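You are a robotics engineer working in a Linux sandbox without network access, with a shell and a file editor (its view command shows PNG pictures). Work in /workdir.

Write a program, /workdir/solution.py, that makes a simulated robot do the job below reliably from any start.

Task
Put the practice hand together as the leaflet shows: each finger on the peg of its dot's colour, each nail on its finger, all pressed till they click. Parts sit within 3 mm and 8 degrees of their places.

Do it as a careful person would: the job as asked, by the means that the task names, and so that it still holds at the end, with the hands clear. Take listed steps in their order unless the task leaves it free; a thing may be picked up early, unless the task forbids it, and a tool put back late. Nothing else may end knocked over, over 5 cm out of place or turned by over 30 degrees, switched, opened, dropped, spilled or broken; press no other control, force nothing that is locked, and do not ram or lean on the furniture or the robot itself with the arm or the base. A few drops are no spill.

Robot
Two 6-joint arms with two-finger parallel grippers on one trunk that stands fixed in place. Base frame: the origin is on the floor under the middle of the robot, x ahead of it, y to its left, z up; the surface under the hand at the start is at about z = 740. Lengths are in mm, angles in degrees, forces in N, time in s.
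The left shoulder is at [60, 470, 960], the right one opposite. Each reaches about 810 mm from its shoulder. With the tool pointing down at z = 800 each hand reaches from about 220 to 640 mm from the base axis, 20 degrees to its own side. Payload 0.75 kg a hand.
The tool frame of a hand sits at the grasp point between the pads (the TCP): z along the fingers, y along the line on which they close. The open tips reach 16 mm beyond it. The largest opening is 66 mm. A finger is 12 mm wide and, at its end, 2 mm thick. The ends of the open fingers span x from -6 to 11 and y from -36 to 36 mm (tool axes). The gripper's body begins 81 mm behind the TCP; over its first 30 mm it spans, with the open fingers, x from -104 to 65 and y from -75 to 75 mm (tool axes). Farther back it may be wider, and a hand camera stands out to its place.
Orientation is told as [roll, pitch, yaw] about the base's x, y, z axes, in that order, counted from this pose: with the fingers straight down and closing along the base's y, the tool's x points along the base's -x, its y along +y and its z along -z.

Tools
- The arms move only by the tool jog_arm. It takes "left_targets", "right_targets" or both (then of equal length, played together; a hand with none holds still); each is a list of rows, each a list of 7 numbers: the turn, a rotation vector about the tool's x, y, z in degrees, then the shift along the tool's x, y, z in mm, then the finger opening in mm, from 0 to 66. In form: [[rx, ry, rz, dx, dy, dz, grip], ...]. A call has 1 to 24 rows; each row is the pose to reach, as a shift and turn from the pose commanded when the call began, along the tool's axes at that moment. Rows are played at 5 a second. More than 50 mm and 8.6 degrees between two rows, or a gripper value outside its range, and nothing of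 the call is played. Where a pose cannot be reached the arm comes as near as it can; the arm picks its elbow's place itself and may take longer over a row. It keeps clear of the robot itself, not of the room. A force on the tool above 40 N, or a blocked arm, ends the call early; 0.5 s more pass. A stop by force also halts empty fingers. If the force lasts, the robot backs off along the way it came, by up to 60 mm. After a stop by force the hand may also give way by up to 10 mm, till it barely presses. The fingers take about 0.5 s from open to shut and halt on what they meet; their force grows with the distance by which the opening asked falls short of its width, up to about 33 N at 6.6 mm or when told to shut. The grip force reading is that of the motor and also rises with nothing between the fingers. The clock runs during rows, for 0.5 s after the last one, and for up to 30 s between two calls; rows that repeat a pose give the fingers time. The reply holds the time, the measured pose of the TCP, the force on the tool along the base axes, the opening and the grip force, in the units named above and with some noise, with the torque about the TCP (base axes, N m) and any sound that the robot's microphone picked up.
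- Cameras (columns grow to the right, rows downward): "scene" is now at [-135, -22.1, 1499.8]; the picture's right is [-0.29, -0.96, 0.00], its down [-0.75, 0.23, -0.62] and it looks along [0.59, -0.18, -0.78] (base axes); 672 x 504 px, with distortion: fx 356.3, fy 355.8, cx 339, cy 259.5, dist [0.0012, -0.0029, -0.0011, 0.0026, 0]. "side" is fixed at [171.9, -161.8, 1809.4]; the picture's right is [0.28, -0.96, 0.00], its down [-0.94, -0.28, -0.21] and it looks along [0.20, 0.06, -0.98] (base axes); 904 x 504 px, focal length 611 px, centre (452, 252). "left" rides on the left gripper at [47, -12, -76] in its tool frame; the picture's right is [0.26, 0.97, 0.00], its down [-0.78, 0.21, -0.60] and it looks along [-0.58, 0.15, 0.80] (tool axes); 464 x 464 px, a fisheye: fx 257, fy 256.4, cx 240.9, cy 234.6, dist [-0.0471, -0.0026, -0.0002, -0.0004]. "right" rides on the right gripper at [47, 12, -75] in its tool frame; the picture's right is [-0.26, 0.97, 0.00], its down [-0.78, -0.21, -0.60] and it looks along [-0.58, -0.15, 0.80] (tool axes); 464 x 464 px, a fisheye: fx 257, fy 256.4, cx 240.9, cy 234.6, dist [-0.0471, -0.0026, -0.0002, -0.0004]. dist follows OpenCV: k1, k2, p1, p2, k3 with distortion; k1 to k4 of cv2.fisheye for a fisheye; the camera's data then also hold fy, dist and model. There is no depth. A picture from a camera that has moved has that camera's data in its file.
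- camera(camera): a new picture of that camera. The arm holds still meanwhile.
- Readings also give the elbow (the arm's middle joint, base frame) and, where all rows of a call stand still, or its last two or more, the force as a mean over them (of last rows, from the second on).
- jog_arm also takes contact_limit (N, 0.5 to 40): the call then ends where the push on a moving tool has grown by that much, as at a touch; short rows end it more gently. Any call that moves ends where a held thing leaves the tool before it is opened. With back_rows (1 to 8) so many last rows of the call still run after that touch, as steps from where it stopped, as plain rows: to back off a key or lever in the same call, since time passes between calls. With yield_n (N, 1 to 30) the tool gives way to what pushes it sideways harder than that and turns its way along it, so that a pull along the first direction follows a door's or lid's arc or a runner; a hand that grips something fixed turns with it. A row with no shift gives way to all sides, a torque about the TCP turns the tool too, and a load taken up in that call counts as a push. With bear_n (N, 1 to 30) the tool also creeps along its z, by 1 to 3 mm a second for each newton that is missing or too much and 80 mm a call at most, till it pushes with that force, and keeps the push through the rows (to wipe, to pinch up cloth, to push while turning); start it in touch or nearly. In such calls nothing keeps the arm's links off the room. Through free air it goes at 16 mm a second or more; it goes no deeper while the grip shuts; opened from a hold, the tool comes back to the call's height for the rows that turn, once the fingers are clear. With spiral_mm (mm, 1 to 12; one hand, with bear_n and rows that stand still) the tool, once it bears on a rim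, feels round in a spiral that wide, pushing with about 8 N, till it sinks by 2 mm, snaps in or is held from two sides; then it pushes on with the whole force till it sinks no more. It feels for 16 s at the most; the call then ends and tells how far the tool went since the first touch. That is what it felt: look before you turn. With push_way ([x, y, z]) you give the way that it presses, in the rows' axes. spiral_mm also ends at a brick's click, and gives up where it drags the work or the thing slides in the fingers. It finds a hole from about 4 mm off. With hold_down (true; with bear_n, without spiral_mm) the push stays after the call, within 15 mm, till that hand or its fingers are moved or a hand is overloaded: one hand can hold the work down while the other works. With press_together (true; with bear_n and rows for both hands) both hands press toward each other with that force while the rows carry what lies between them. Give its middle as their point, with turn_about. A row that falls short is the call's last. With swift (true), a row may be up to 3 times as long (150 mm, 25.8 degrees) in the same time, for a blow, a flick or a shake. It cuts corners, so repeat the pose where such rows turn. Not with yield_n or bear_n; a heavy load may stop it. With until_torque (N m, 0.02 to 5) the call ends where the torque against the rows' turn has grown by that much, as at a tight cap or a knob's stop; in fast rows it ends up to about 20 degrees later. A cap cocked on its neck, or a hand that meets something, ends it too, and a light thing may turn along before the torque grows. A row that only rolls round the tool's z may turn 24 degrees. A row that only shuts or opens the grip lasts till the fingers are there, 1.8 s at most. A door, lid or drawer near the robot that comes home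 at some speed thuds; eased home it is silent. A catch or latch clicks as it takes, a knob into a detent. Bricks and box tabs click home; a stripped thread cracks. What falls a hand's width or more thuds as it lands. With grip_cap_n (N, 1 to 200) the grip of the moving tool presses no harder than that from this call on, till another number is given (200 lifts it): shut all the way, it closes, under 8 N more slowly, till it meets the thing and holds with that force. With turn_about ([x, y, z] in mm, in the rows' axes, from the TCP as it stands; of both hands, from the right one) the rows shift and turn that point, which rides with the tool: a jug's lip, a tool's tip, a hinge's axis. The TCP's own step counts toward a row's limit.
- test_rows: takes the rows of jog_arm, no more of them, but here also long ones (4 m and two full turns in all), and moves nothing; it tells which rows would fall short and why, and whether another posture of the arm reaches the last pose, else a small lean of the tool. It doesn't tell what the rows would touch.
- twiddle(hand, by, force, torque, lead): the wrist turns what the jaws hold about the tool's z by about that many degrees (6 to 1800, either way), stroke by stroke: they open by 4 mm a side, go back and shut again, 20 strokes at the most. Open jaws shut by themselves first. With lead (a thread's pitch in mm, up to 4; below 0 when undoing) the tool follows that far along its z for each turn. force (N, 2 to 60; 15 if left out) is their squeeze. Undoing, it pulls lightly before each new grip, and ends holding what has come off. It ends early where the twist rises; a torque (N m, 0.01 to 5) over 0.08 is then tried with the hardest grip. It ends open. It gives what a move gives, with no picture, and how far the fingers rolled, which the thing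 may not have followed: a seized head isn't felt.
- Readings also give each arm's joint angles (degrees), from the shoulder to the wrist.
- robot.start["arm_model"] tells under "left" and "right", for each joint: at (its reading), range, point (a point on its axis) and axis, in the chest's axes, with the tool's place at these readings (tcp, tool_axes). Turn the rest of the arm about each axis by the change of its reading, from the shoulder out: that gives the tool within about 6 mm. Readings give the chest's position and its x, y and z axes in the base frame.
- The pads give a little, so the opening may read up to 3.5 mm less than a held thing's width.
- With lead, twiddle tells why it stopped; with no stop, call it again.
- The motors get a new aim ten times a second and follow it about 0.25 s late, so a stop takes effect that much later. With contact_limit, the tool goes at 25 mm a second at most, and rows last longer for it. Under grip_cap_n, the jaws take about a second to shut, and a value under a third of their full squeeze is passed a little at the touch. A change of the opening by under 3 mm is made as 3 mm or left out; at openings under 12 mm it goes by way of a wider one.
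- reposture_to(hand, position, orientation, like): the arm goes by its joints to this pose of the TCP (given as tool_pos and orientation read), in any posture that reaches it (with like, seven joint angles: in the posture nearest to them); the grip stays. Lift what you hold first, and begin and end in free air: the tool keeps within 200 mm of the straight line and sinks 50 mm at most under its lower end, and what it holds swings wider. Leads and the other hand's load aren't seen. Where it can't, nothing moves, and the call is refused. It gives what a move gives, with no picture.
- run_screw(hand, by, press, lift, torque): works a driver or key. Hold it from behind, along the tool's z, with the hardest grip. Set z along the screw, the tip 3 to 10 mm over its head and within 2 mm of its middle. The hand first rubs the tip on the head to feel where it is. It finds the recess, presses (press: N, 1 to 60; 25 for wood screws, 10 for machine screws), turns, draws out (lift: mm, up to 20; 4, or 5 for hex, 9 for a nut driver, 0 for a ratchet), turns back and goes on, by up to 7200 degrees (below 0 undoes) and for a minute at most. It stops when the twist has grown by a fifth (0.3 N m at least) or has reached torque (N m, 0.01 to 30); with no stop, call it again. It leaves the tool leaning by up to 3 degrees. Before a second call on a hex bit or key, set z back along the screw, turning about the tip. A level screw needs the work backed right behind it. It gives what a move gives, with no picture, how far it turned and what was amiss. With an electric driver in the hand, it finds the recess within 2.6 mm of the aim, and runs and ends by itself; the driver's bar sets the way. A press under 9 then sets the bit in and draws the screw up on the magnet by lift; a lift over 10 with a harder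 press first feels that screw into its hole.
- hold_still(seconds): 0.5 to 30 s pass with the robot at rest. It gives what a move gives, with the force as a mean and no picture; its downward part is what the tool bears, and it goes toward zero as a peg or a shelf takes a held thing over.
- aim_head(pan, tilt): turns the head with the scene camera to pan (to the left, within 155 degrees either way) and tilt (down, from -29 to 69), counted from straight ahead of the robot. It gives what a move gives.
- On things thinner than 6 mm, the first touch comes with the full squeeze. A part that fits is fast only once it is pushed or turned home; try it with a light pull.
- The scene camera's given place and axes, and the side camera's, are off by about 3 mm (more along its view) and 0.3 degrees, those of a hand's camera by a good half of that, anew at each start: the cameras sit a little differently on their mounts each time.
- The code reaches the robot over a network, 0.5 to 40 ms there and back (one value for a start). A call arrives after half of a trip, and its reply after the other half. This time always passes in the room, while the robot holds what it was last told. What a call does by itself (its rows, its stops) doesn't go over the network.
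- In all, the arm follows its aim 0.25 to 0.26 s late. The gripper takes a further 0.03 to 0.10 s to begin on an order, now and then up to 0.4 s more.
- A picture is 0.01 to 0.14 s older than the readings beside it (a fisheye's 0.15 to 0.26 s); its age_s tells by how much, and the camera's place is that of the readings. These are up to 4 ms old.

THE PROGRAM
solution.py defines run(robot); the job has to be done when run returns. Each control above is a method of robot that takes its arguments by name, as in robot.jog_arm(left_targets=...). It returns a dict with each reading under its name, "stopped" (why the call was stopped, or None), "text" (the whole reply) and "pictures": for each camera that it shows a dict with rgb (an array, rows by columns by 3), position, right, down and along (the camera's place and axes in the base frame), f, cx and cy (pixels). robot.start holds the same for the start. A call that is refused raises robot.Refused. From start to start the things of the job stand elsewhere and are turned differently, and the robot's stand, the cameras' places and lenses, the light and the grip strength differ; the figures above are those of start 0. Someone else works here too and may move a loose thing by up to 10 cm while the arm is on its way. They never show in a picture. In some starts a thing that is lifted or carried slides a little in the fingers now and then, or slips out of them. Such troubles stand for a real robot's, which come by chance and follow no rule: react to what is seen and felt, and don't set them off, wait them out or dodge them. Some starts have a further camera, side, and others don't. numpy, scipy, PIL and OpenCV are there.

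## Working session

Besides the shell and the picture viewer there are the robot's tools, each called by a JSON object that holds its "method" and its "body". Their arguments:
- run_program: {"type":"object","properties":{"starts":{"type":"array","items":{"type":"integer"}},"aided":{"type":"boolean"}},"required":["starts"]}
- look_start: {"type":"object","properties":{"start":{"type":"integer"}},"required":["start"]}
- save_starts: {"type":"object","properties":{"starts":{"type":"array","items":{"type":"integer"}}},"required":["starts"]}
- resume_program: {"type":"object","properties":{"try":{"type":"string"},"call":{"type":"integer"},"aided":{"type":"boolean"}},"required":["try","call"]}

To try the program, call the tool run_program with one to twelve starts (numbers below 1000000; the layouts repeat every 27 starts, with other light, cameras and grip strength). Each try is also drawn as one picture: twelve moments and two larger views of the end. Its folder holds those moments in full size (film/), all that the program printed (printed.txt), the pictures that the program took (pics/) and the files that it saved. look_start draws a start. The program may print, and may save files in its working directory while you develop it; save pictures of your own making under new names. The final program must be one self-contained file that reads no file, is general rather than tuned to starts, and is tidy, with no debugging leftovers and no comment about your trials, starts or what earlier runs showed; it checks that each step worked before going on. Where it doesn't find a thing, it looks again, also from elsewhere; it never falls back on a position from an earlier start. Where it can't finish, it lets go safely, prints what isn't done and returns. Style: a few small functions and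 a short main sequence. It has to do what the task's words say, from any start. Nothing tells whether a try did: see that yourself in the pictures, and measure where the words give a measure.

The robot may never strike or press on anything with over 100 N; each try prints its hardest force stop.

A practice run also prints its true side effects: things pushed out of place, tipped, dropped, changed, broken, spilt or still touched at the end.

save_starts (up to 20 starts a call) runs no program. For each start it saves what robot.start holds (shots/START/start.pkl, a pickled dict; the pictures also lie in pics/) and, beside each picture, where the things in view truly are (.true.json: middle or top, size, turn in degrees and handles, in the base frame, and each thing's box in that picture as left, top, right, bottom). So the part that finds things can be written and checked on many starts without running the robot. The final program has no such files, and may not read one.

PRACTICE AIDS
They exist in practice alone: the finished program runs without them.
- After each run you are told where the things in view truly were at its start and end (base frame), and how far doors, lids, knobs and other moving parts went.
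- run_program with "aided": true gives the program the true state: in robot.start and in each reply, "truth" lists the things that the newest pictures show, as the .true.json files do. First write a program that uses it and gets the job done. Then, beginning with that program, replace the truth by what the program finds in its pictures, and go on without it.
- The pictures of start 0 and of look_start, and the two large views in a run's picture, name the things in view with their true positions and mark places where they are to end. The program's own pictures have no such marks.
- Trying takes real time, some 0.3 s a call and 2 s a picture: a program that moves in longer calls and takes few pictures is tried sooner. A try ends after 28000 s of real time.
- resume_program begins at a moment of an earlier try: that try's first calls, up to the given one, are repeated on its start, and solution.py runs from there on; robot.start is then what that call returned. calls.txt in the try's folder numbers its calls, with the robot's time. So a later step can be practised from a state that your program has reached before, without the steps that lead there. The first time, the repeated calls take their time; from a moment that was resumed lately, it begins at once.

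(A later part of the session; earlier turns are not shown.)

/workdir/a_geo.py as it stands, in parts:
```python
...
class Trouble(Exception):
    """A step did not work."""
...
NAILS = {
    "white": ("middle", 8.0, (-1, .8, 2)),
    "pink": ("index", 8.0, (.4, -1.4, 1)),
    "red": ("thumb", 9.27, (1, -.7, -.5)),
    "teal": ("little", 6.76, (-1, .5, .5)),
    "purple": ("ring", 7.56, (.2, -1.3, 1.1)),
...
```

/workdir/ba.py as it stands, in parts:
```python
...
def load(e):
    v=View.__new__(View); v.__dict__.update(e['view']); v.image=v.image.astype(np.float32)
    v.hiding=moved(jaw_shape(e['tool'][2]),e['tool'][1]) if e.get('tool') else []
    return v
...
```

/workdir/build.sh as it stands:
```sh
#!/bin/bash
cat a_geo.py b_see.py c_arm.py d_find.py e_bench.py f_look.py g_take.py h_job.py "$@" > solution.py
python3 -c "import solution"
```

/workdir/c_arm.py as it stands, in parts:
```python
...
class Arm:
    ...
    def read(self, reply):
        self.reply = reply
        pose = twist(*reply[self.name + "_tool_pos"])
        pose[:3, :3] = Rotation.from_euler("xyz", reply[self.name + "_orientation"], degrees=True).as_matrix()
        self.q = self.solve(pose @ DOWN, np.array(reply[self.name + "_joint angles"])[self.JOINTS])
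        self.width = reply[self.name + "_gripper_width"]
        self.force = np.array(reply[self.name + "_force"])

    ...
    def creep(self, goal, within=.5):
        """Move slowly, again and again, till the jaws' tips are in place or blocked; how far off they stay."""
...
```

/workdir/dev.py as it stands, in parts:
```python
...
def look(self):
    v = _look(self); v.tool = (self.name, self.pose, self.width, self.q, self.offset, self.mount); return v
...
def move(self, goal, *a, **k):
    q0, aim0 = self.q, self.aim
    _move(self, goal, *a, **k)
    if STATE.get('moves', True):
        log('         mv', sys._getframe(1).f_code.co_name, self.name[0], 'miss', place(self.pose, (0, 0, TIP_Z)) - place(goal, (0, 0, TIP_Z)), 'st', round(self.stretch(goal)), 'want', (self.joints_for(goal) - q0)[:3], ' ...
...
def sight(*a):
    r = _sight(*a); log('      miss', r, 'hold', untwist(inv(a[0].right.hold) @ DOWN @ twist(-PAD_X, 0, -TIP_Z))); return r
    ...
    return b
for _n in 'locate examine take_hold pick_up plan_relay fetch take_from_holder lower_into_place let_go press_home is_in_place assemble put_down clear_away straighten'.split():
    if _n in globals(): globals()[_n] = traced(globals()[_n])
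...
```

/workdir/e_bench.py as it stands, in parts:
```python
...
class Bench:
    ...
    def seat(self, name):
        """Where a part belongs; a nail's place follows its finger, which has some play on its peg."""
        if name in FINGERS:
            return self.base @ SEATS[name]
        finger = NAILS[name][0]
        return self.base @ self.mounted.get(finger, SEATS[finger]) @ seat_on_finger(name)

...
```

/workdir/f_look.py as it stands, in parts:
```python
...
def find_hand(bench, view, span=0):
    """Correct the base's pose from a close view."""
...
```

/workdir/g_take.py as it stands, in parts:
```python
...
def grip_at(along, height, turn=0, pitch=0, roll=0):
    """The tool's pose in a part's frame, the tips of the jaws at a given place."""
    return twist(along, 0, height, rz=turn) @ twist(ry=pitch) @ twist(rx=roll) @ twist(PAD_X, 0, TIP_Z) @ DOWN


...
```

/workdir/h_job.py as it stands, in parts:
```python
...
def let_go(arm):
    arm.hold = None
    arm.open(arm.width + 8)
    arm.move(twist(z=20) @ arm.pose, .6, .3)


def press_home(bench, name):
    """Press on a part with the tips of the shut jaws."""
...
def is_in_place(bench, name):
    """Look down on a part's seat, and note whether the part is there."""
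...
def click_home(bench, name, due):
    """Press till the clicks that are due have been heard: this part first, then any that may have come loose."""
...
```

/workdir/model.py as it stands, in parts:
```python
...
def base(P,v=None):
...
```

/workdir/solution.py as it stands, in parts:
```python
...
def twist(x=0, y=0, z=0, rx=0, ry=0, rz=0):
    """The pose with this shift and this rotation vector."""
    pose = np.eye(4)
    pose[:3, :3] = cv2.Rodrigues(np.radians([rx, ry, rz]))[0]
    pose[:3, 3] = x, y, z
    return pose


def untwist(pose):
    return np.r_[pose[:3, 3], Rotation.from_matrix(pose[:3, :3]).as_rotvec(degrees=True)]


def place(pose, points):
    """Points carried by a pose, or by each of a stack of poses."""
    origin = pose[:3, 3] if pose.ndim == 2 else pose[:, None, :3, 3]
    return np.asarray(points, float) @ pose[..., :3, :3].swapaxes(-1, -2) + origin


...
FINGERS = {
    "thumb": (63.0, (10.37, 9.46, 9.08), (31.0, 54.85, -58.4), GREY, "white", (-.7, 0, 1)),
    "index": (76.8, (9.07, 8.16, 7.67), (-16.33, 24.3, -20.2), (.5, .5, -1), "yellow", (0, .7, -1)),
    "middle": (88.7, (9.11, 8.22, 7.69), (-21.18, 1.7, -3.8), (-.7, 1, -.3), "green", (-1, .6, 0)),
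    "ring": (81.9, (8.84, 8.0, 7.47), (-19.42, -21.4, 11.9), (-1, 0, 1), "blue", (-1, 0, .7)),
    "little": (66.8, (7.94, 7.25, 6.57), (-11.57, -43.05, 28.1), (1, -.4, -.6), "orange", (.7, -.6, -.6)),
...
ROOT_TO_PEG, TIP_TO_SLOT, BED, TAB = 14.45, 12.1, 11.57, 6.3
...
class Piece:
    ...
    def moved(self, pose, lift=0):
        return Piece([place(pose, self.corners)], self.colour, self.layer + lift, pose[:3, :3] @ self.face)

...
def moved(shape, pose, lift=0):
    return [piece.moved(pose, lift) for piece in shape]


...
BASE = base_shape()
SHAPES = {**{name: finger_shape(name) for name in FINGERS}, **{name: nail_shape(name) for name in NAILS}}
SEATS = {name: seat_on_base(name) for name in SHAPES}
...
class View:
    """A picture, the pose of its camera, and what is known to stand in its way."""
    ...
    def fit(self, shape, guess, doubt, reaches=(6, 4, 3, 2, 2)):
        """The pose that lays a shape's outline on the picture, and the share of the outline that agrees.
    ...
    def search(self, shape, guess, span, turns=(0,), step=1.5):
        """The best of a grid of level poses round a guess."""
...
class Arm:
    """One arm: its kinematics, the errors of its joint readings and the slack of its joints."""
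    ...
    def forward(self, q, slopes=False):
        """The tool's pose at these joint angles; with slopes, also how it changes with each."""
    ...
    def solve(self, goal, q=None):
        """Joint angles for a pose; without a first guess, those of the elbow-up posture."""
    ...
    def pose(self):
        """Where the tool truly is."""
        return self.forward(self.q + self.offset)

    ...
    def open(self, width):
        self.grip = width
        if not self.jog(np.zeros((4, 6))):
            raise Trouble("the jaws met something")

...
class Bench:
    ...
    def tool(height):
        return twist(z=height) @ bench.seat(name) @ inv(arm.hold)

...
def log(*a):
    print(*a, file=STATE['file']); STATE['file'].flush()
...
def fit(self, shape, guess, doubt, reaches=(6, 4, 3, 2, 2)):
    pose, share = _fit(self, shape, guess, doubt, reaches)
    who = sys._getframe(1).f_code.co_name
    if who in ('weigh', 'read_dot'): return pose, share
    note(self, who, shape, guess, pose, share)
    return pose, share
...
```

```bash
cd /workdir && cat > v45.py <<'E'
import sys,glob,json,pickle,numpy as np
from PIL import Image
import solution as S
from solution import *
S.View.fit=S._fit
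np.set_printoptions(precision=1,suppress=True,linewidth=200)
d,arms,_,_=pickle.load(open('runs/056_start2079/state_white.pkl','rb'))
A=Arm.__new__(Arm); A.__dict__.update(arms['right']); base=d['base']
def pic(f):
    j=json.load(open(f[:-3]+'json')); j['rgb']=np.array(Image.open(f).convert('RGB')); return View(j)
L=pickle.load(open('runs/056_start2079/log.pkl','rb'))
raw_mount=[e for e in L if e['tag']=='find_jaws'][0]['tool'][5]
hand=BASE+[p for n in FINGERS for p in moved(SHAPES[n],SEATS[n],1)]
for k in (270,349,419,436,438,440,445,448,456,459,466,469,474,480,498,500,502,504,512,514,516,523,526,533,537,544,548,592,649,702,716):
    v=pic('runs/055_start2079/pics/%03d_right.png'%k)
    q=A.solve(v.pose@inv(raw_mount)); tool=A.forward(q+A.offset); v.pose=tool@A.mount
    if norm(tool[:2,3]-base[:2,3])>160: print(k,'away'); continue
    b,s=v.fit(hand,v.search(hand,base,6,(0,),1.5),(3,3,3,.3,.3,1),(8,6,4,3,2,2))
    peg=twist(-ROOT_TO_PEG); seat=b@SEATS['middle']@peg
    p,sf=v.fit(moved(SHAPES['middle'],inv(peg)),seat,(.3,.3,.1,.1,.1,1.5),(8,6,4,3,2))
    slot=place(inv(seat)@p,(-62.1,0,0))
    g=v.search(SHAPES['white'],b@SEATS['white'],4,(0,),1)
    n,sn=v.fit(SHAPES['white'],g,(2,2,.3,1,1,3))
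    print(k,'tool',(inv(b@SEATS['white'])@tool)[:3,3],'base %.2f finger %.2f turn %.1f slot y %.1f'%(s,sf,untwist(inv(seat)@p)[5],slot[1]),'| nail %.2f'%sn,place(inv(b@SEATS['white'])@n,(-5.5,0,0))-(-5.5,0,0) if sn>.8 else '')
E
python3 v45.py
```

```text
270 tool [57.  -0.1 44.7] base 0.57 finger 0.99 turn -0.1 slot y 0.2 | nail 0.32 
349 tool [ 60.7 -29.4  44.4] base 0.63 finger 0.89 turn -0.1 slot y 0.1 | nail 0.60 
419 tool [ 74.7 -53.7  46. ] base 0.70 finger 0.68 turn -0.2 slot y 0.2 | nail 0.45 
436 tool [ 0.7 -2.7 56.1] base 0.44 finger 0.50 turn -0.1 slot y 0.2 | nail 0.44 
438 tool [ 2.   0.5 38.7] base 0.42 finger 0.50 turn -0.3 slot y 0.3 | nail 0.56 
440 tool [ 3.7 -0.2 27.1] base 0.40 finger 0.50 turn -0.2 slot y 0.2 | nail 0.52 
445 tool [ 4.3  0.4 23.9] base 0.40 finger 0.54 turn -0.0 slot y 0.0 | nail 0.44 
448 tool [ 2.8 -0.4 20.7] base 0.39 finger 0.50 turn -0.0 slot y 0.0 | nail 0.62 
456 tool [ 3.9  0.6 23.4] base 0.40 finger 0.56 turn -0.0 slot y 0.0 | nail 0.50 
459 tool [ 3.1  0.1 20.7] base 0.39 finger 0.54 turn -0.1 slot y 0.1 | nail 0.57 
466 tool [ 3.7 -0.1 23. ] base 0.40 finger 0.55 turn -0.1 slot y 0.1 | nail 0.57 
469 tool [ 3.   0.3 20.7] base 0.39 finger 0.52 turn -0.1 slot y 0.1 | nail 0.55 
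474 tool [ 4.2  0.2 23.2] base 0.40 finger 0.52 turn -0.0 slot y 0.0 | nail 0.55 
480 tool [ 4.7  0.8 15.7] base 0.39 finger 0.51 turn -0.4 slot y 0.4 | nail 0.68 
498 tool [-22.1   2.   57.7] base 0.58 finger 0.60 turn -2.1 slot y 2.3 | nail 0.98 [-0.   2.6  0.1]
500 away
502 away
504 away
512 tool [19.1 41.5 54.8] base 0.40 finger 0.38 turn -2.0 slot y 2.5 | nail 1.00 [0.8 2.7 0. ]
514 tool [20.6 40.6 39.5] base 0.39 finger 0.35 turn -2.0 slot y 2.4 | nail 0.98 [0.7 2.8 0.1]
516 tool [20.6 39.4 27.4] base 0.38 finger 0.27 turn -1.9 slot y 2.3 | nail 1.00 [0.7 2.8 0.1]
523 tool [20.3 40.2 23.6] base 0.39 finger 0.28 turn -1.8 slot y 2.3 | nail 0.96 [0.7 2.8 0.1]
526 tool [19. 40. 22.] base 0.39 finger 0.28 turn -1.8 slot y 2.3 | nail 1.00 [0.7 2.8 0.1]
533 tool [20.3 40.5 24.5] base 0.40 finger 0.28 turn -1.9 slot y 2.3 | nail 0.96 [0.6 2.8 0.1]
537 tool [21.6 41.1 21.7] base 0.39 finger 0.24 turn -1.9 slot y 2.3 | nail 0.94 [0.6 2.7 0.1]
544 tool [21.1 40.4 24.5] base 0.40 finger 0.27 turn -1.9 slot y 2.4 | nail 1.00 [0.7 2.8 0.1]
548 tool [21.1 40.7 16.3] base 0.39 finger 0.25 turn -1.8 slot y 2.2 | nail 0.98 [0.7 2.8 0.1]
592 tool [98.1 96.9 16.9] base 0.44 finger 0.18 turn -1.5 slot y 1.7 | nail 0.39 
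649 tool [ 44.5 -71.8  15.7] base 0.37 finger 0.22 turn -2.5 slot y 2.8 | nail 1.00 [0.6 2.5 0.1]
702 tool [ 15.8 -41.2  16.1] base 0.33 finger 0.13 turn -2.3 slot y 2.5 | nail 0.92 [0.4 2.7 0.2]
716 tool [ -7.  -48.8  56.2] base 0.51 finger 0.53 turn -1.9 slot y 2.1 | nail 0.49 
```

```bash
cd /workdir && grep -n "def pinch" -A16 runs/049_start2000/solution.py | cut -c1-150; grep -n "pinch" runs/049_start2000/solution.py | cut -c1-150; for d in runs/049_start* ; do awk -v d=$d '/^assemble/{n=$2} /^pinch/{p=1; print "==",d,n} p&&/heard|-> |TROUBLE/{print substr($0,1,110)} /^assemble/{p=0}' $d/log.txt; done | head -40
```

```text
1420:def pinch(bench, seat):
1421-    """Shut the jaws on a finger's end over a given place on the base, which draws it there."""
1422-    arm, tool = bench.right, seat @ grip_at(-1, -6)
1423-    arm.grip = 28
1424-    arm.creep(twist(z=16) @ bench.base @ tool, 1)
1425-    find_hand(bench, arm.look())
1426-    if arm.creep(bench.base @ tool, .35) < 1.5:
1427-        arm.open(0)
1428-    let_go(arm)
1429-
1430-
1431-def straighten(bench, nail):
1432-    """If a nail's finger sits askew on its peg, turn it back."""
1433-    for _ in range(3):
1434-        if norm((bench.mounted[nail] - SEATS[nail])[:3, 3]) > 1.4:
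1435-            pinch(bench, SEATS[nail])
1436-            if not is_in_place(bench, nail):
1420:def pinch(bench, seat):
1435:            pinch(bench, SEATS[nail])
1643:for _n in 'locate examine take_hold pick_up plan_relay fetch take_from_holder lower_into_place let_go press_home is_in_place assemble put_down cl
1665:    pinch(bench, SEATS[nail] @ twist(y=side))
== runs/049_start2000 white
       416 ['open', 'pinch'] [374.3, -148.0, 776.8] F [1.4, 3.2, 0.0] w 15.3 ['heard: pop']
   -> True clicks 5 of 6 askew [ 1.45 -1.32] [('white false nail', [366.0, -143.0, 764.0], -93.0, 1), ('practi
== runs/049_start2000 white
   -> True clicks 5 of 6 askew [-0.14  0.13] [('white false nail', [366.0, -145.0, 764.0], -91.0, 1), ('practi
   -> True clicks 5 of 6 askew [-0.13  0.12] [('white false nail', [366.0, -145.0, 764.0], -91.0, 1), ('practi
   -> True clicks 5 of 6 askew [0.04 0.14] [('practice middle finger', [406.0, -148.0, 763.0], -89.0, 1), ('pr
       457 ['press', 'press_home'] [437.9, -152.9, 785.4] F [-1.4, -1.6, 18.3] w 0.0 ['heard: snap']
== runs/049_start2000 pink
       507 ['open', 'pinch'] [396.2, -106.5, 775.5] F [-2.7, -3.0, 0.5] w 15.3 ['heard: pop']
   -> True clicks 6 of 7 askew [-0.12  0.14] [('pink false nail', [388.0, -101.0, 764.0], -92.0, 1), ('practic
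   -> True clicks 6 of 7 askew [-0.21  0.24] [('pink false nail', [388.0, -101.0, 764.0], -92.0, 1), ('practic
   -> True clicks 6 of 7 askew [0.59 2.33] [('practice index finger', [420.0, -114.0, 763.0], -89.0, 1), ('pra
       533 ['press', 'press_home'] [445.3, -125.2, 785.5] F [-4.7, -2.9, 30.5] w 0.0 ['heard: snap']
== runs/049_start2000 red
   -> True clicks 8 of 8 askew [ 0.24 -0.37] [('red false nail', [476.0, -46.0, 764.0], -91.0, 0), ('practice 
== runs/049_start2000 teal
   -> True clicks 9 of 9 askew [ 0.16 -0.23] [('teal false nail', [405.0, -217.0, 764.0], -92.0, 0), ('practic
== runs/049_start2000 purple
   -> True clicks 10 of 10 askew [-0.44  0.46] [('purple false nail', [378.0, -181.0, 764.0], -91.0, 0), ('pra
== runs/049_start2003 white
       505 ['open', 'pinch'] [373.2, -289.0, 777.4] F [-2.2, -1.7, 0.6] w 15.4 ['heard: pop']
       506 ['open', 'let_go'] [373.5, -288.5, 777.5] F [-0.9, 0.3, -0.1] w 23.5 ['heard: snap']
   -> True clicks 6 of 6 askew [ 0.67 -0.62] [('white false nail', [367.0, -290.0, 764.0], -92.0, 0), ('practi
== runs/049_start2003 pink
       557 ['open', 'pinch'] [392.7, -252.0, 777.3] F [0.3, -0.2, -0.5] w 15.4 ['heard: pop']
       558 ['open', 'let_go'] [392.4, -252.2, 777.3] F [-0.5, 0.3, -1.2] w 23.2 ['heard: snap']
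   -> True clicks 7 of 7 askew [-0.95  1.07] [('pink false nail', [387.0, -253.0, 764.0], -90.0, 0), ('practic
== runs/049_start2003 red
   -> True clicks 8 of 8 askew [ 0.26 -0.41] [('red false nail', [474.0, -197.0, 764.0], -91.0, 0), ('practice
== runs/049_start2003 teal
   -> True clicks 9 of 9 askew [-0.48  0.67] [('teal false nail', [404.0, -370.0, 764.0], -90.0, 0), ('practic
== runs/049_start2003 purple
   -> True clicks 10 of 10 askew [ 0.19 -0.19] [('purple false nail', [376.0, -336.0, 764.0], -91.0, 0), ('pra
== runs/049_start2010 white
   -> True clicks 6 of 6 askew [ 0.6  -0.55] [('white false nail', [316.0, -195.0, 764.0], -90.0, 0), ('practi
== runs/049_start2010 pink
   -> True clicks 7 of 7 askew [-0.64  0.73] [('pink false nail', [337.0, -153.0, 764.0], -90.0, 0), ('practic
== runs/049_start2010 red
       536 ['open', 'pinch'] [423.0, -104.1, 777.2] F [2.2, 2.1, 3.6] w 18.5 ['heard: pop']
```

```bash
cd /workdir && for d in runs/05[0-6]_start*; do [ -f $d/log.txt ] && awk -v d=$d '/^assemble/{n=$2} /^straighten/{p=1; s=""} p&&/mv straighten/{s=s" mv"} p&&/heard/{match($0,/heard: [a-z, ]*/); s=s" "substr($0,RSTART+7,RLENGTH-7)} p&&/find_play/{x=$NF; if(x=="]")x=$(NF-1); sub(/\]/,"",x); s=s" <"x">"} p&&/^let_go/{s=s" |"} p&&/-> /{if(s~/mv/) print substr(d,6),n,s,$(NF-2),$(NF-1); p=0}' $d/log.txt; done | head -30
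```

```text
050_start2026 white  mv <-0.16> mv <-0.1> mv <-0.08> | snap <0.17> 766.0], -90.0,
050_start2026 pink  mv <-0.06> mv <-0.13> mv <-0.03> | snap <0.19> 766.0], -90.0,
050_start2027 white  mv <-1.37> | snap snap <-0.4> 766.0], -90.0,
050_start2028 white  mv <-0.22> mv <-0.95> | snap snap <-0.35> 766.0], -90.0,
050_start2028 pink  mv <0.13> | snap snap <0.05> 766.0], -90.0,
050_start2029 white  snap mv <-1.42> | snap <-0.13> 766.0], -90.0,
051_start2038 white  pop mv <-0.14> mv <0.83> | snap snap <0.17> 0.51 -0.47]
```

View /workdir/start0/pics/000_right.png

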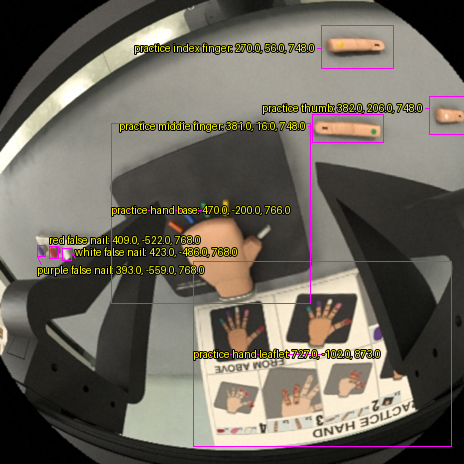

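```bash
cd /workdir && sed -n '1658,1680p' runs/049_start2000/solution.py | cut -c1-170; sed -n '1436,1440p' runs/049_start2000/solution.py; grep -n "straighten(bench" -B4 -A3 runs/049_start2000/solution.py | sed -n '8,30p' | cut -c1-140; grep -A22 "^pinch" runs/049_start2000/log.txt | grep -E "mv creep|^pinch|find_hand" | sed -n '20,48p' | cut -c1-75
```

```text
        pickle.dump(LOG, open('log.pkl', 'wb'))


_straighten = straighten
def straighten(bench, nail):
    side = 3 * (-1) ** bench.random.integers(2)
    log('RESULT turning', nail, side)
    pinch(bench, SEATS[nail] @ twist(y=side))
    if not is_in_place(bench, nail): raise Trouble('lost in test')
    _straighten(bench, nail)
            if not is_in_place(bench, nail):
                raise Trouble("it did not stay in its seat")


def click_home(bench, name, due):
1434-        if norm((bench.mounted[nail] - SEATS[nail])[:3, 3]) > 1.4:
--
1491-                put_on(bench, name, due, regrip=attempt % 2 == 0)
1492-                if not is_in_place(bench, name):
1493-                    raise Trouble("it did not stay in its seat")
1494-            if name in NAILS:
1495:                straighten(bench, name)
1496-            return click_home(bench, name, due)
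1497-        except Trouble as trouble:
1498-            print("%s: %s" % (name, trouble))
--
1658-        pickle.dump(LOG, open('log.pkl', 'wb'))
1659-
1660-
1661-_straighten = straighten
1662:def straighten(bench, nail):
1663-    side = 3 * (-1) ** bench.random.integers(2)
1664-    log('RESULT turning', nail, side)
1665-    pinch(bench, SEATS[nail] @ twist(y=side))
1666-    if not is_in_place(bench, nail): raise Trouble('lost in test')
1667:    _straighten(bench, nail)
         mv creep r miss [0.35 0.66 0.62] st 454 want [ 0.04  0.03 -0.11] s
         mv creep r miss [-0.07  0.26  0.32] st 454 want [0.   0.01 0.14] s
   [89] find_hand base 0.83 n465 [ 0.32 -0.35  0.23  0.07 -0.05  0.15]
   [89] find_hand base 0.83 n465 [-0.    0.02 -0.    0.04 -0.05 -0.01]
   [90] find_hand base 0.89 n468 [ 0.27  0.2  -0.18  0.05 -0.01  0.05]
   [90] find_hand base 0.90 n469 [-0.   -0.   -0.01  0.06 -0.04 -0.01]
pinch call 499 clock 928.2 real 986
         mv creep r miss [ 0.47 -0.48  0.66] st 499 want [-2.49  5.07 -2.87
   [101] find_hand base 0.85 n489 [ 0.49  0.15  0.23 -0.14 -0.08  0.06]
         mv creep r miss [0.74 0.12 0.89] st 500 want [ 0.03  1.94 -0.08] s
         mv creep r miss [-0.25 -0.22 -0.32] st 500 want [ 0.04  0.16 -0.12
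         mv creep r miss [ 0.49  0.19 -0.02] st 500 want [ 0.02 -0.04  0.  
         mv creep r miss [-0.34 -0.83 -0.73] st 500 want [ 0.02 -0.05  0.1 
         mv creep r miss [-0.22 -0.35 -0.43] st 500 want [ 0.05  0.01 -0.18
   [102] find_hand base 0.85 n478 [ 0.39 -0.38 -0.23  0.05  0.01 -0.65]
   [102] find_hand base 0.85 n478 [ 0.   -0.01  0.   -0.05 -0.07  0.01]
   [103] find_hand base 0.86 n459 [-0.22 -0.89 -0.17  0.14 -0.04 -0.34]
   [103] find_hand base 0.87 n459 [ 0.    0.   -0.01  0.05 -0.06 -0.  ]
pinch call 580 clock 1065.1 real 1134
         mv creep r miss [-0.37 -0.08  0.09] st 596 want [-2.35  7.68 -9.75
   [114] find_hand base 0.92 n457 [ 1.03  0.1   0.38  0.14 -0.02  0.14]
         mv creep r miss [1.58 1.37 6.55] st 596 want [-0.11  1.96 -0.89] s
         mv creep r miss [1.77 1.4  6.41] st 596 want [ 0.04  1.07 -0.88] s
         mv creep r miss [1.74 1.29 6.25] st 596 want [-0.03  0.42  0.39] s
         mv creep r miss [1.97 1.42 6.12] st 596 want [ 0.11  0.71 -0.22] s
         mv creep r miss [1.84 1.31 6.12] st 596 want [0.02 0.38 0.42] shor
         mv creep r miss [1.95 1.42 6.12] st 596 want [0.03 0.27 0.64] shor
         mv creep r miss [-1.48 -1.39 -6.77] st 596 want [0.03 0.2  0.78] s
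         mv creep r miss [-2.57 -2.08 -6.16] st 596 want [-0.   -0.79  0.28
```

```bash
cd /workdir && python3 - <<'E'
def sub(f,a,b):
    s=open(f).read(); assert s.count(a)==1,(f,a); open(f,'w').write(s.replace(a,b))
sub('h_job.py','''def straighten(bench, nail):
    """With a nail's tab in the slot, draw its finger back if that has turned on its peg."""
    for _ in range(3):
        askew = (bench.base @ SEATS[nail] - bench.seat(nail))[:2, 3]
        if norm(askew) > 1.2:
            bench.right.move(twist(*askew) @ bench.right.pose, .3, .15, touching=True)
            sight(bench, nail)
''','''def askew(bench, nail):
    """The shift that a nail's seat needs because its finger has turned on its peg."""
    return (bench.base @ SEATS[nail] - bench.seat(nail))[:2, 3]


def straighten(bench, nail):
    """With a nail's tab in the slot, draw its finger straight."""
    for _ in range(3):
        if norm(askew(bench, nail)) > 1.2:
            bench.right.move(twist(*askew(bench, nail)) @ bench.right.pose, .3, .15, touching=True)
            sight(bench, nail)


def turn_back(bench, nail):
    """Shut the jaws on the end of a nail's finger where that should be, which turns it straight."""
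    arm, tool = bench.right, SEATS[nail] @ grip_at(-1, -6)
    arm.grip = 30
    arm.creep(twist(z=16) @ bench.base @ tool, 1)
    find_hand(bench, arm.look())
    if arm.creep(bench.base @ tool, .35) < 1.5:
        arm.open(0)
    let_go(arm)
''')
sub('h_job.py','''            return click_home(bench, name, due)
''','''            if name in NAILS and attempt < 6 and norm(askew(bench, name)) > 1.8:
                turn_back(bench, name)
                raise Trouble("its finger sat askew")
            return click_home(bench, name, due)
''')
sub('dev.py',"clear_away straighten'","clear_away straighten turn_back'")
E
cat > x10.py <<'E'


_put_on = put_on
def put_on(bench, name, regrip):
    _put_on(bench, name, regrip)
    if name in NAILS and not bench.attempt and is_in_place(bench, name):
        due, true = bench.link.clicks, SEATS[name]
        side = 3.5 * (-1) ** (bench.random.integers(2) + int(bench.base[1, 3] // 50))
        log('RESULT skewing', name, side)
        SEATS[name] = true @ twist(y=side)
        try: turn_back(bench, name)
        finally: SEATS[name] = true
        if bench.link.clicks < due and is_in_place(bench, NAILS[name][0]): press_home(bench, NAILS[name][0])
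        log('RESULT skewed')
E
./build.sh dev.py x10.py && echo built
```

```text
built
```

{"method": "run_program", "body": {"starts": [2079,2072,2074,2053,2061]}}

```text
start 2079: the program crashed; ended at 834 s after 444 calls; force stops 0; side effects: none; picture: runs/057_start2079/film.png
truly, at the start (base frame, mm): practice thumb middle [382.0, 206.0, 748.0], turned -125.0 degrees; red false nail middle [409.0, -522.0, 768.0], turned -54.0 degrees; practice index finger middle [270.0, 56.0, 748.0], turned -163.0 degrees; pink false nail middle [454.0, -412.0, 768.0], turned -92.0 degrees; practice middle finger middle [381.0, 16.0, 748.0], turned -10.0 degrees; white false nail middle [423.0, -486.0, 768.0], turned -108.0 degrees; practice ring finger middle [505.0, 28.0, 748.0], turned 61.0 degrees; purple false nail middle [393.0, -559.0, 768.0], turned -124.0 degrees; practice little finger middle [536.0, 139.0, 748.0], turned 41.0 degrees; teal false nail middle [439.0, -448.0, 768.0], turned -140.0 degrees; practice hand base middle [470.0, -200.0, 766.0], turned -90.0 degrees
truly, at the end (base frame, mm): practice thumb middle [486.0, -120.0, 762.0], turned -90.0 degrees; red false nail middle [409.0, -522.0, 768.0], turned -54.0 degrees; practice index finger middle [419.0, -163.0, 762.0], turned -90.0 degrees; pink false nail middle [454.0, -412.0, 768.0], turned -92.0 degrees; practice middle finger middle [406.0, -196.0, 762.0], turned -90.0 degrees; white false nail middle [366.0, -193.0, 764.0], turned -90.0 degrees; practice ring finger middle [412.0, -229.0, 762.0], turned -90.0 degrees; purple false nail middle [393.0, -559.0, 768.0], turned -124.0 degrees; practice little finger middle [431.0, -258.0, 762.0], turned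 -90.0 degrees; teal false nail middle [439.0, -448.0, 768.0], turned -140.0 degrees; practice hand base middle [470.0, -200.0, 766.0], turned -90.0 degrees; nail holder middle [429.0, -488.0, 755.0], turned -112.0 degrees; practice hand leaflet middle [727.0, -102.0, 873.0], turned -89.0 degrees
Traceback (most recent call last):
  File "solution.py", line 1672, in run
    (main if 'main' in globals() else _run)(robot)
    ~~~~~~~~~~~~~~~~~~~~~~~~~~~~~~~~~~~~~~~^^^^^^^
  File "solution.py", line 1541, in run
    if assemble(bench, name):
       ~~~~~~~~^^^^^^^^^^^^^
  File "solution.py", line 1636, in g
    r = f(*a, **k)
  File "solution.py", line 1508, in assemble
    put_on(bench, name, regrip=attempt % 2 == 0)
    ~~~~~~^^^^^^^^^^^^^^^^^^^^^^^^^^^^^^^^^^^^^^
  File "solution.py", line 1684, in put_on
    side = 3.5 * (-1) ** (bench.random.integers(2) + int(bench.base[1, 3] // 50))
                 ~~~~~^^~~~~~~~~~~~~~~~~~~~~~~~~~~~~~~~~~~~~~~~~~~~~~~~~~~~~~~~~~
ValueError: Integers to negative integer powers are not allowed.

start 2072: the program crashed; ended at 742 s after 402 calls; force stops 0; side effects: none; picture: runs/057_start2072/film.png
truly, at the start (base frame, mm): practice thumb middle [460.0, -86.0, 748.0], turned 177.0 degrees; red false nail middle [340.0, -659.0, 768.0], turned -21.0 degrees; practice index finger middle [449.0, 27.0, 748.0], turned 85.0 degrees; pink false nail middle [317.0, -542.0, 768.0], turned -59.0 degrees; practice middle finger middle [366.0, -156.0, 748.0], turned 98.0 degrees; white false nail middle [332.0, -621.0, 768.0], turned -75.0 degrees; practice ring finger middle [283.0, -78.0, 748.0], turned 69.0 degrees; purple false nail middle [347.0, -699.0, 768.0], turned -91.0 degrees; practice little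 finger middle [229.0, 83.0, 748.0], turned -130.0 degrees; teal false nail middle [325.0, -581.0, 768.0], turned -107.0 degrees; practice hand base middle [420.0, -350.0, 766.0], turned -90.0 degrees
truly, at the end (base frame, mm): practice thumb middle [436.0, -270.0, 762.0], turned -90.0 degrees; red false nail middle [341.0, -660.0, 768.0], turned -21.0 degrees; practice index finger middle [369.0, -313.0, 762.0], turned -90.0 degrees; pink false nail middle [318.0, -543.0, 768.0], turned -59.0 degrees; practice middle finger middle [356.0, -346.0, 762.0], turned -90.0 degrees; white false nail middle [316.0, -343.0, 764.0], turned -90.0 degrees; practice ring finger middle [362.0, -379.0, 762.0], turned -90.0 degrees; purple false nail middle [347.0, -699.0, 768.0], turned -91.0 degrees; practice little finger middle [381.0, -408.0, 762.0], turned -90.0 degrees; teal false nail middle [325.0, -581.0, 768.0], turned -107.0 degrees; practice hand base middle [420.0, -350.0, 766.0], turned -90.0 degrees; nail holder middle [338.0, -620.0, 755.0], turned -79.0 degrees; practice hand leaflet middle [703.0, -367.0, 873.0], turned -77.0 degrees
Traceback (most recent call last):
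  File "solution.py", line 1672, in run
    (main if 'main' in globals() else _run)(robot)
    ~~~~~~~~~~~~~~~~~~~~~~~~~~~~~~~~~~~~~~~^^^^^^^
  File "solution.py", line 1541, in run
    if assemble(bench, name):
       ~~~~~~~~^^^^^^^^^^^^^
  File "solution.py", line 1636, in g
    r = f(*a, **k)
  File "solution.py", line 1508, in assemble
    put_on(bench, name, regrip=attempt % 2 == 0)
    ~~~~~~^^^^^^^^^^^^^^^^^^^^^^^^^^^^^^^^^^^^^^
  File "solution.py", line 1684, in put_on
    side = 3.5 * (-1) ** (bench.random.integers(2) + int(bench.base[1, 3] // 50))
                 ~~~~~^^~~~~~~~~~~~~~~~~~~~~~~~~~~~~~~~~~~~~~~~~~~~~~~~~~~~~~~~~~
ValueError: Integers to negative integer powers are not allowed.

start 2074: the program crashed; ended at 755 s after 413 calls; force stops 0; side effects: none; picture: runs/057_start2074/film.png
truly, at the start (base frame, mm): practice thumb middle [421.0, 68.0, 748.0], turned 126.0 degrees; red false nail middle [356.0, -550.0, 768.0], turned -31.0 degrees; practice index finger middle [583.0, 136.0, 748.0], turned 31.0 degrees; pink false nail middle [353.0, -432.0, 768.0], turned -69.0 degrees; practice middle finger middle [433.0, -62.0, 748.0], turned -25.0 degrees; white false nail middle [354.0, -511.0, 768.0], turned -85.0 degrees; practice ring finger middle [318.0, 204.0, 748.0], turned -164.0 degrees; purple false nail middle [356.0, -591.0, 768.0], turned -101.0 degrees; practice little finger middle [560.0, -12.0, 748.0], turned 57.0 degrees; teal false nail middle [354.0, -470.0, 768.0], turned -117.0 degrees; practice hand base middle [520.0, -250.0, 766.0], turned -90.0 degrees
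truly, at the end (base frame, mm): practice thumb middle [536.0, -170.0, 762.0], turned -90.0 degrees; red false nail middle [355.0, -551.0, 768.0], turned -31.0 degrees; practice index finger middle [469.0, -214.0, 762.0], turned -90.0 degrees; pink false nail middle [352.0, -432.0, 768.0], turned -69.0 degrees; practice middle finger middle [456.0, -246.0, 762.0], turned -90.0 degrees; white false nail middle [416.0, -243.0, 764.0], turned -91.0 degrees; practice ring finger middle [462.0, -279.0, 762.0], turned -90.0 degrees; purple false nail middle [355.0, -591.0, 768.0], turned -101.0 degrees; practice little finger middle [481.0, -308.0, 762.0], turned -90.0 degrees; teal false nail middle [353.0, -471.0, 768.0], turned -117.0 degrees; practice hand base middle [520.0, -250.0, 766.0], turned -90.0 degrees; nail holder middle [359.0, -511.0, 755.0], turned -89.0 degrees; practice hand leaflet middle [811.0, -288.0, 873.0], turned -101.0 degrees
Traceback (most recent call last):
  File "solution.py", line 1672, in run
    (main if 'main' in globals() else _run)(robot)
    ~~~~~~~~~~~~~~~~~~~~~~~~~~~~~~~~~~~~~~~^^^^^^^
  File "solution.py", line 1541, in run
    if assemble(bench, name):
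       ~~~~~~~~^^^^^^^^^^^^^
  File "solution.py", line 1636, in g
    r = f(*a, **k)
  File "solution.py", line 1508, in assemble
    put_on(bench, name, regrip=attempt % 2 == 0)
    ~~~~~~^^^^^^^^^^^^^^^^^^^^^^^^^^^^^^^^^^^^^^
  File "solution.py", line 1684, in put_on
    side = 3.5 * (-1) ** (bench.random.integers(2) + int(bench.base[1, 3] // 50))
                 ~~~~~^^~~~~~~~~~~~~~~~~~~~~~~~~~~~~~~~~~~~~~~~~~~~~~~~~~~~~~~~~~
ValueError: Integers to negative integer powers are not allowed.

start 2053: the program crashed; ended at 746 s after 398 calls; force stops 0; side effects: none; picture: runs/057_start2053/film.png
truly, at the start (base frame, mm): practice thumb middle [248.0, 152.0, 748.0], turned -140.0 degrees; red false nail middle [415.0, -537.0, 768.0], turned 4.0 degrees; practice index finger middle [509.0, -42.0, 748.0], turned 111.0 degrees; pink false nail middle [346.0, -441.0, 768.0], turned -34.0 degrees; practice middle finger middle [377.0, 195.0, 748.0], turned -28.0 degrees; white false nail middle [392.0, -506.0, 768.0], turned -50.0 degrees; practice ring finger middle [527.0, 46.0, 748.0], turned 56.0 degrees; purple false nail middle [438.0, -570.0, 768.0], turned -66.0 degrees; practice little finger middle [408.0, -17.0, 748.0], turned 29.0 degrees; teal false nail middle [368.0, -472.0, 768.0], turned -82.0 degrees; practice hand base middle [370.0, -250.0, 766.0], turned -90.0 degrees
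truly, at the end (base frame, mm): practice thumb middle [386.0, -170.0, 762.0], turned -90.0 degrees; red false nail middle [415.0, -537.0, 768.0], turned 4.0 degrees; practice index finger middle [319.0, -214.0, 762.0], turned -89.0 degrees; pink false nail middle [346.0, -441.0, 768.0], turned -34.0 degrees; practice middle finger middle [306.0, -246.0, 762.0], turned -90.0 degrees; white false nail middle [266.0, -242.0, 764.0], turned -91.0 degrees; practice ring finger middle [312.0, -279.0, 762.0], turned -90.0 degrees; purple false nail middle [438.0, -570.0, 768.0], turned -66.0 degrees; practice little finger middle [331.0, -308.0, 762.0], turned -90.0 degrees; teal false nail middle [368.0, -472.0, 768.0], turned -82.0 degrees; practice hand base middle [370.0, -250.0, 766.0], turned -90.0 degrees; nail holder middle [396.0, -502.0, 755.0], turned -54.0 degrees; practice hand leaflet middle [635.0, -373.0, 873.0], turned -97.0 degrees
Traceback (most recent call last):
  File "solution.py", line 1672, in run
    (main if 'main' in globals() else _run)(robot)
    ~~~~~~~~~~~~~~~~~~~~~~~~~~~~~~~~~~~~~~~^^^^^^^
  File "solution.py", line 1541, in run
    if assemble(bench, name):
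       ~~~~~~~~^^^^^^^^^^^^^
  File "solution.py", line 1636, in g
    r = f(*a, **k)
  File "solution.py", line 1508, in assemble
    put_on(bench, name, regrip=attempt % 2 == 0)
    ~~~~~~^^^^^^^^^^^^^^^^^^^^^^^^^^^^^^^^^^^^^^
  File "solution.py", line 1684, in put_on
    side = 3.5 * (-1) ** (bench.random.integers(2) + int(bench.base[1, 3] // 50))
                 ~~~~~^^~~~~~~~~~~~~~~~~~~~~~~~~~~~~~~~~~~~~~~~~~~~~~~~~~~~~~~~~~
ValueError: Integers to negative integer powers are not allowed.

start 2061: the program crashed; ended at 761 s after 405 calls; force stops 0; side effects: none; picture: runs/057_start2061/film.png
truly, at the start (base frame, mm): practice thumb middle [467.0, 107.0, 748.0], turned 164.0 degrees; red false nail middle [340.0, -485.0, 768.0], turned -33.0 degrees; practice index finger middle [357.0, 312.0, 748.0], turned 7.0 degrees; pink false nail middle [342.0, -366.0, 768.0], turned -71.0 degrees; practice middle finger middle [291.0, 109.0, 748.0], turned 21.0 degrees; white false nail middle [339.0, -446.0, 768.0], turned -87.0 degrees; practice ring finger middle [254.0, 248.0, 748.0], turned 171.0 degrees; purple false nail middle [338.0, -525.0, 768.0], turned -103.0 degrees; practice little finger middle [378.0, 64.0, 748.0], turned 149.0 degrees; teal false nail middle [341.0, -405.0, 768.0], turned -119.0 degrees; practice hand base middle [420.0, -150.0, 766.0], turned -90.0 degrees
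truly, at the end (base frame, mm): practice thumb middle [436.0, -70.0, 762.0], turned -90.0 degrees; red false nail middle [340.0, -485.0, 768.0], turned -33.0 degrees; practice index finger middle [369.0, -113.0, 762.0], turned -90.0 degrees; pink false nail middle [342.0, -366.0, 768.0], turned -71.0 degrees; practice middle finger middle [356.0, -146.0, 762.0], turned -90.0 degrees; white false nail middle [316.0, -143.0, 764.0], turned -89.0 degrees; practice ring finger middle [362.0, -179.0, 762.0], turned -90.0 degrees; purple false nail middle [338.0, -525.0, 768.0], turned -103.0 degrees; practice little finger middle [381.0, -208.0, 762.0], turned -90.0 degrees; teal false nail middle [341.0, -405.0, 768.0], turned -119.0 degrees; practice hand base middle [420.0, -150.0, 766.0], turned -90.0 degrees; nail holder middle [345.0, -446.0, 755.0], turned -91.0 degrees
Traceback (most recent call last):
  File "solution.py", line 1672, in run
    (main if 'main' in globals() else _run)(robot)
    ~~~~~~~~~~~~~~~~~~~~~~~~~~~~~~~~~~~~~~~^^^^^^^
  File "solution.py", line 1541, in run
    if assemble(bench, name):
       ~~~~~~~~^^^^^^^^^^^^^
  File "solution.py", line 1636, in g
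    r = f(*a, **k)
  File "solution.py", line 1508, in assemble
    put_on(bench, name, regrip=attempt % 2 == 0)
    ~~~~~~^^^^^^^^^^^^^^^^^^^^^^^^^^^^^^^^^^^^^^
  File "solution.py", line 1684, in put_on
    side = 3.5 * (-1) ** (bench.random.integers(2) + int(bench.base[1, 3] // 50))
                 ~~~~~^^~~~~~~~~~~~~~~~~~~~~~~~~~~~~~~~~~~~~~~~~~~~~~~~~~~~~~~~~~
ValueError: Integers to negative integer powers are not allowed.
```

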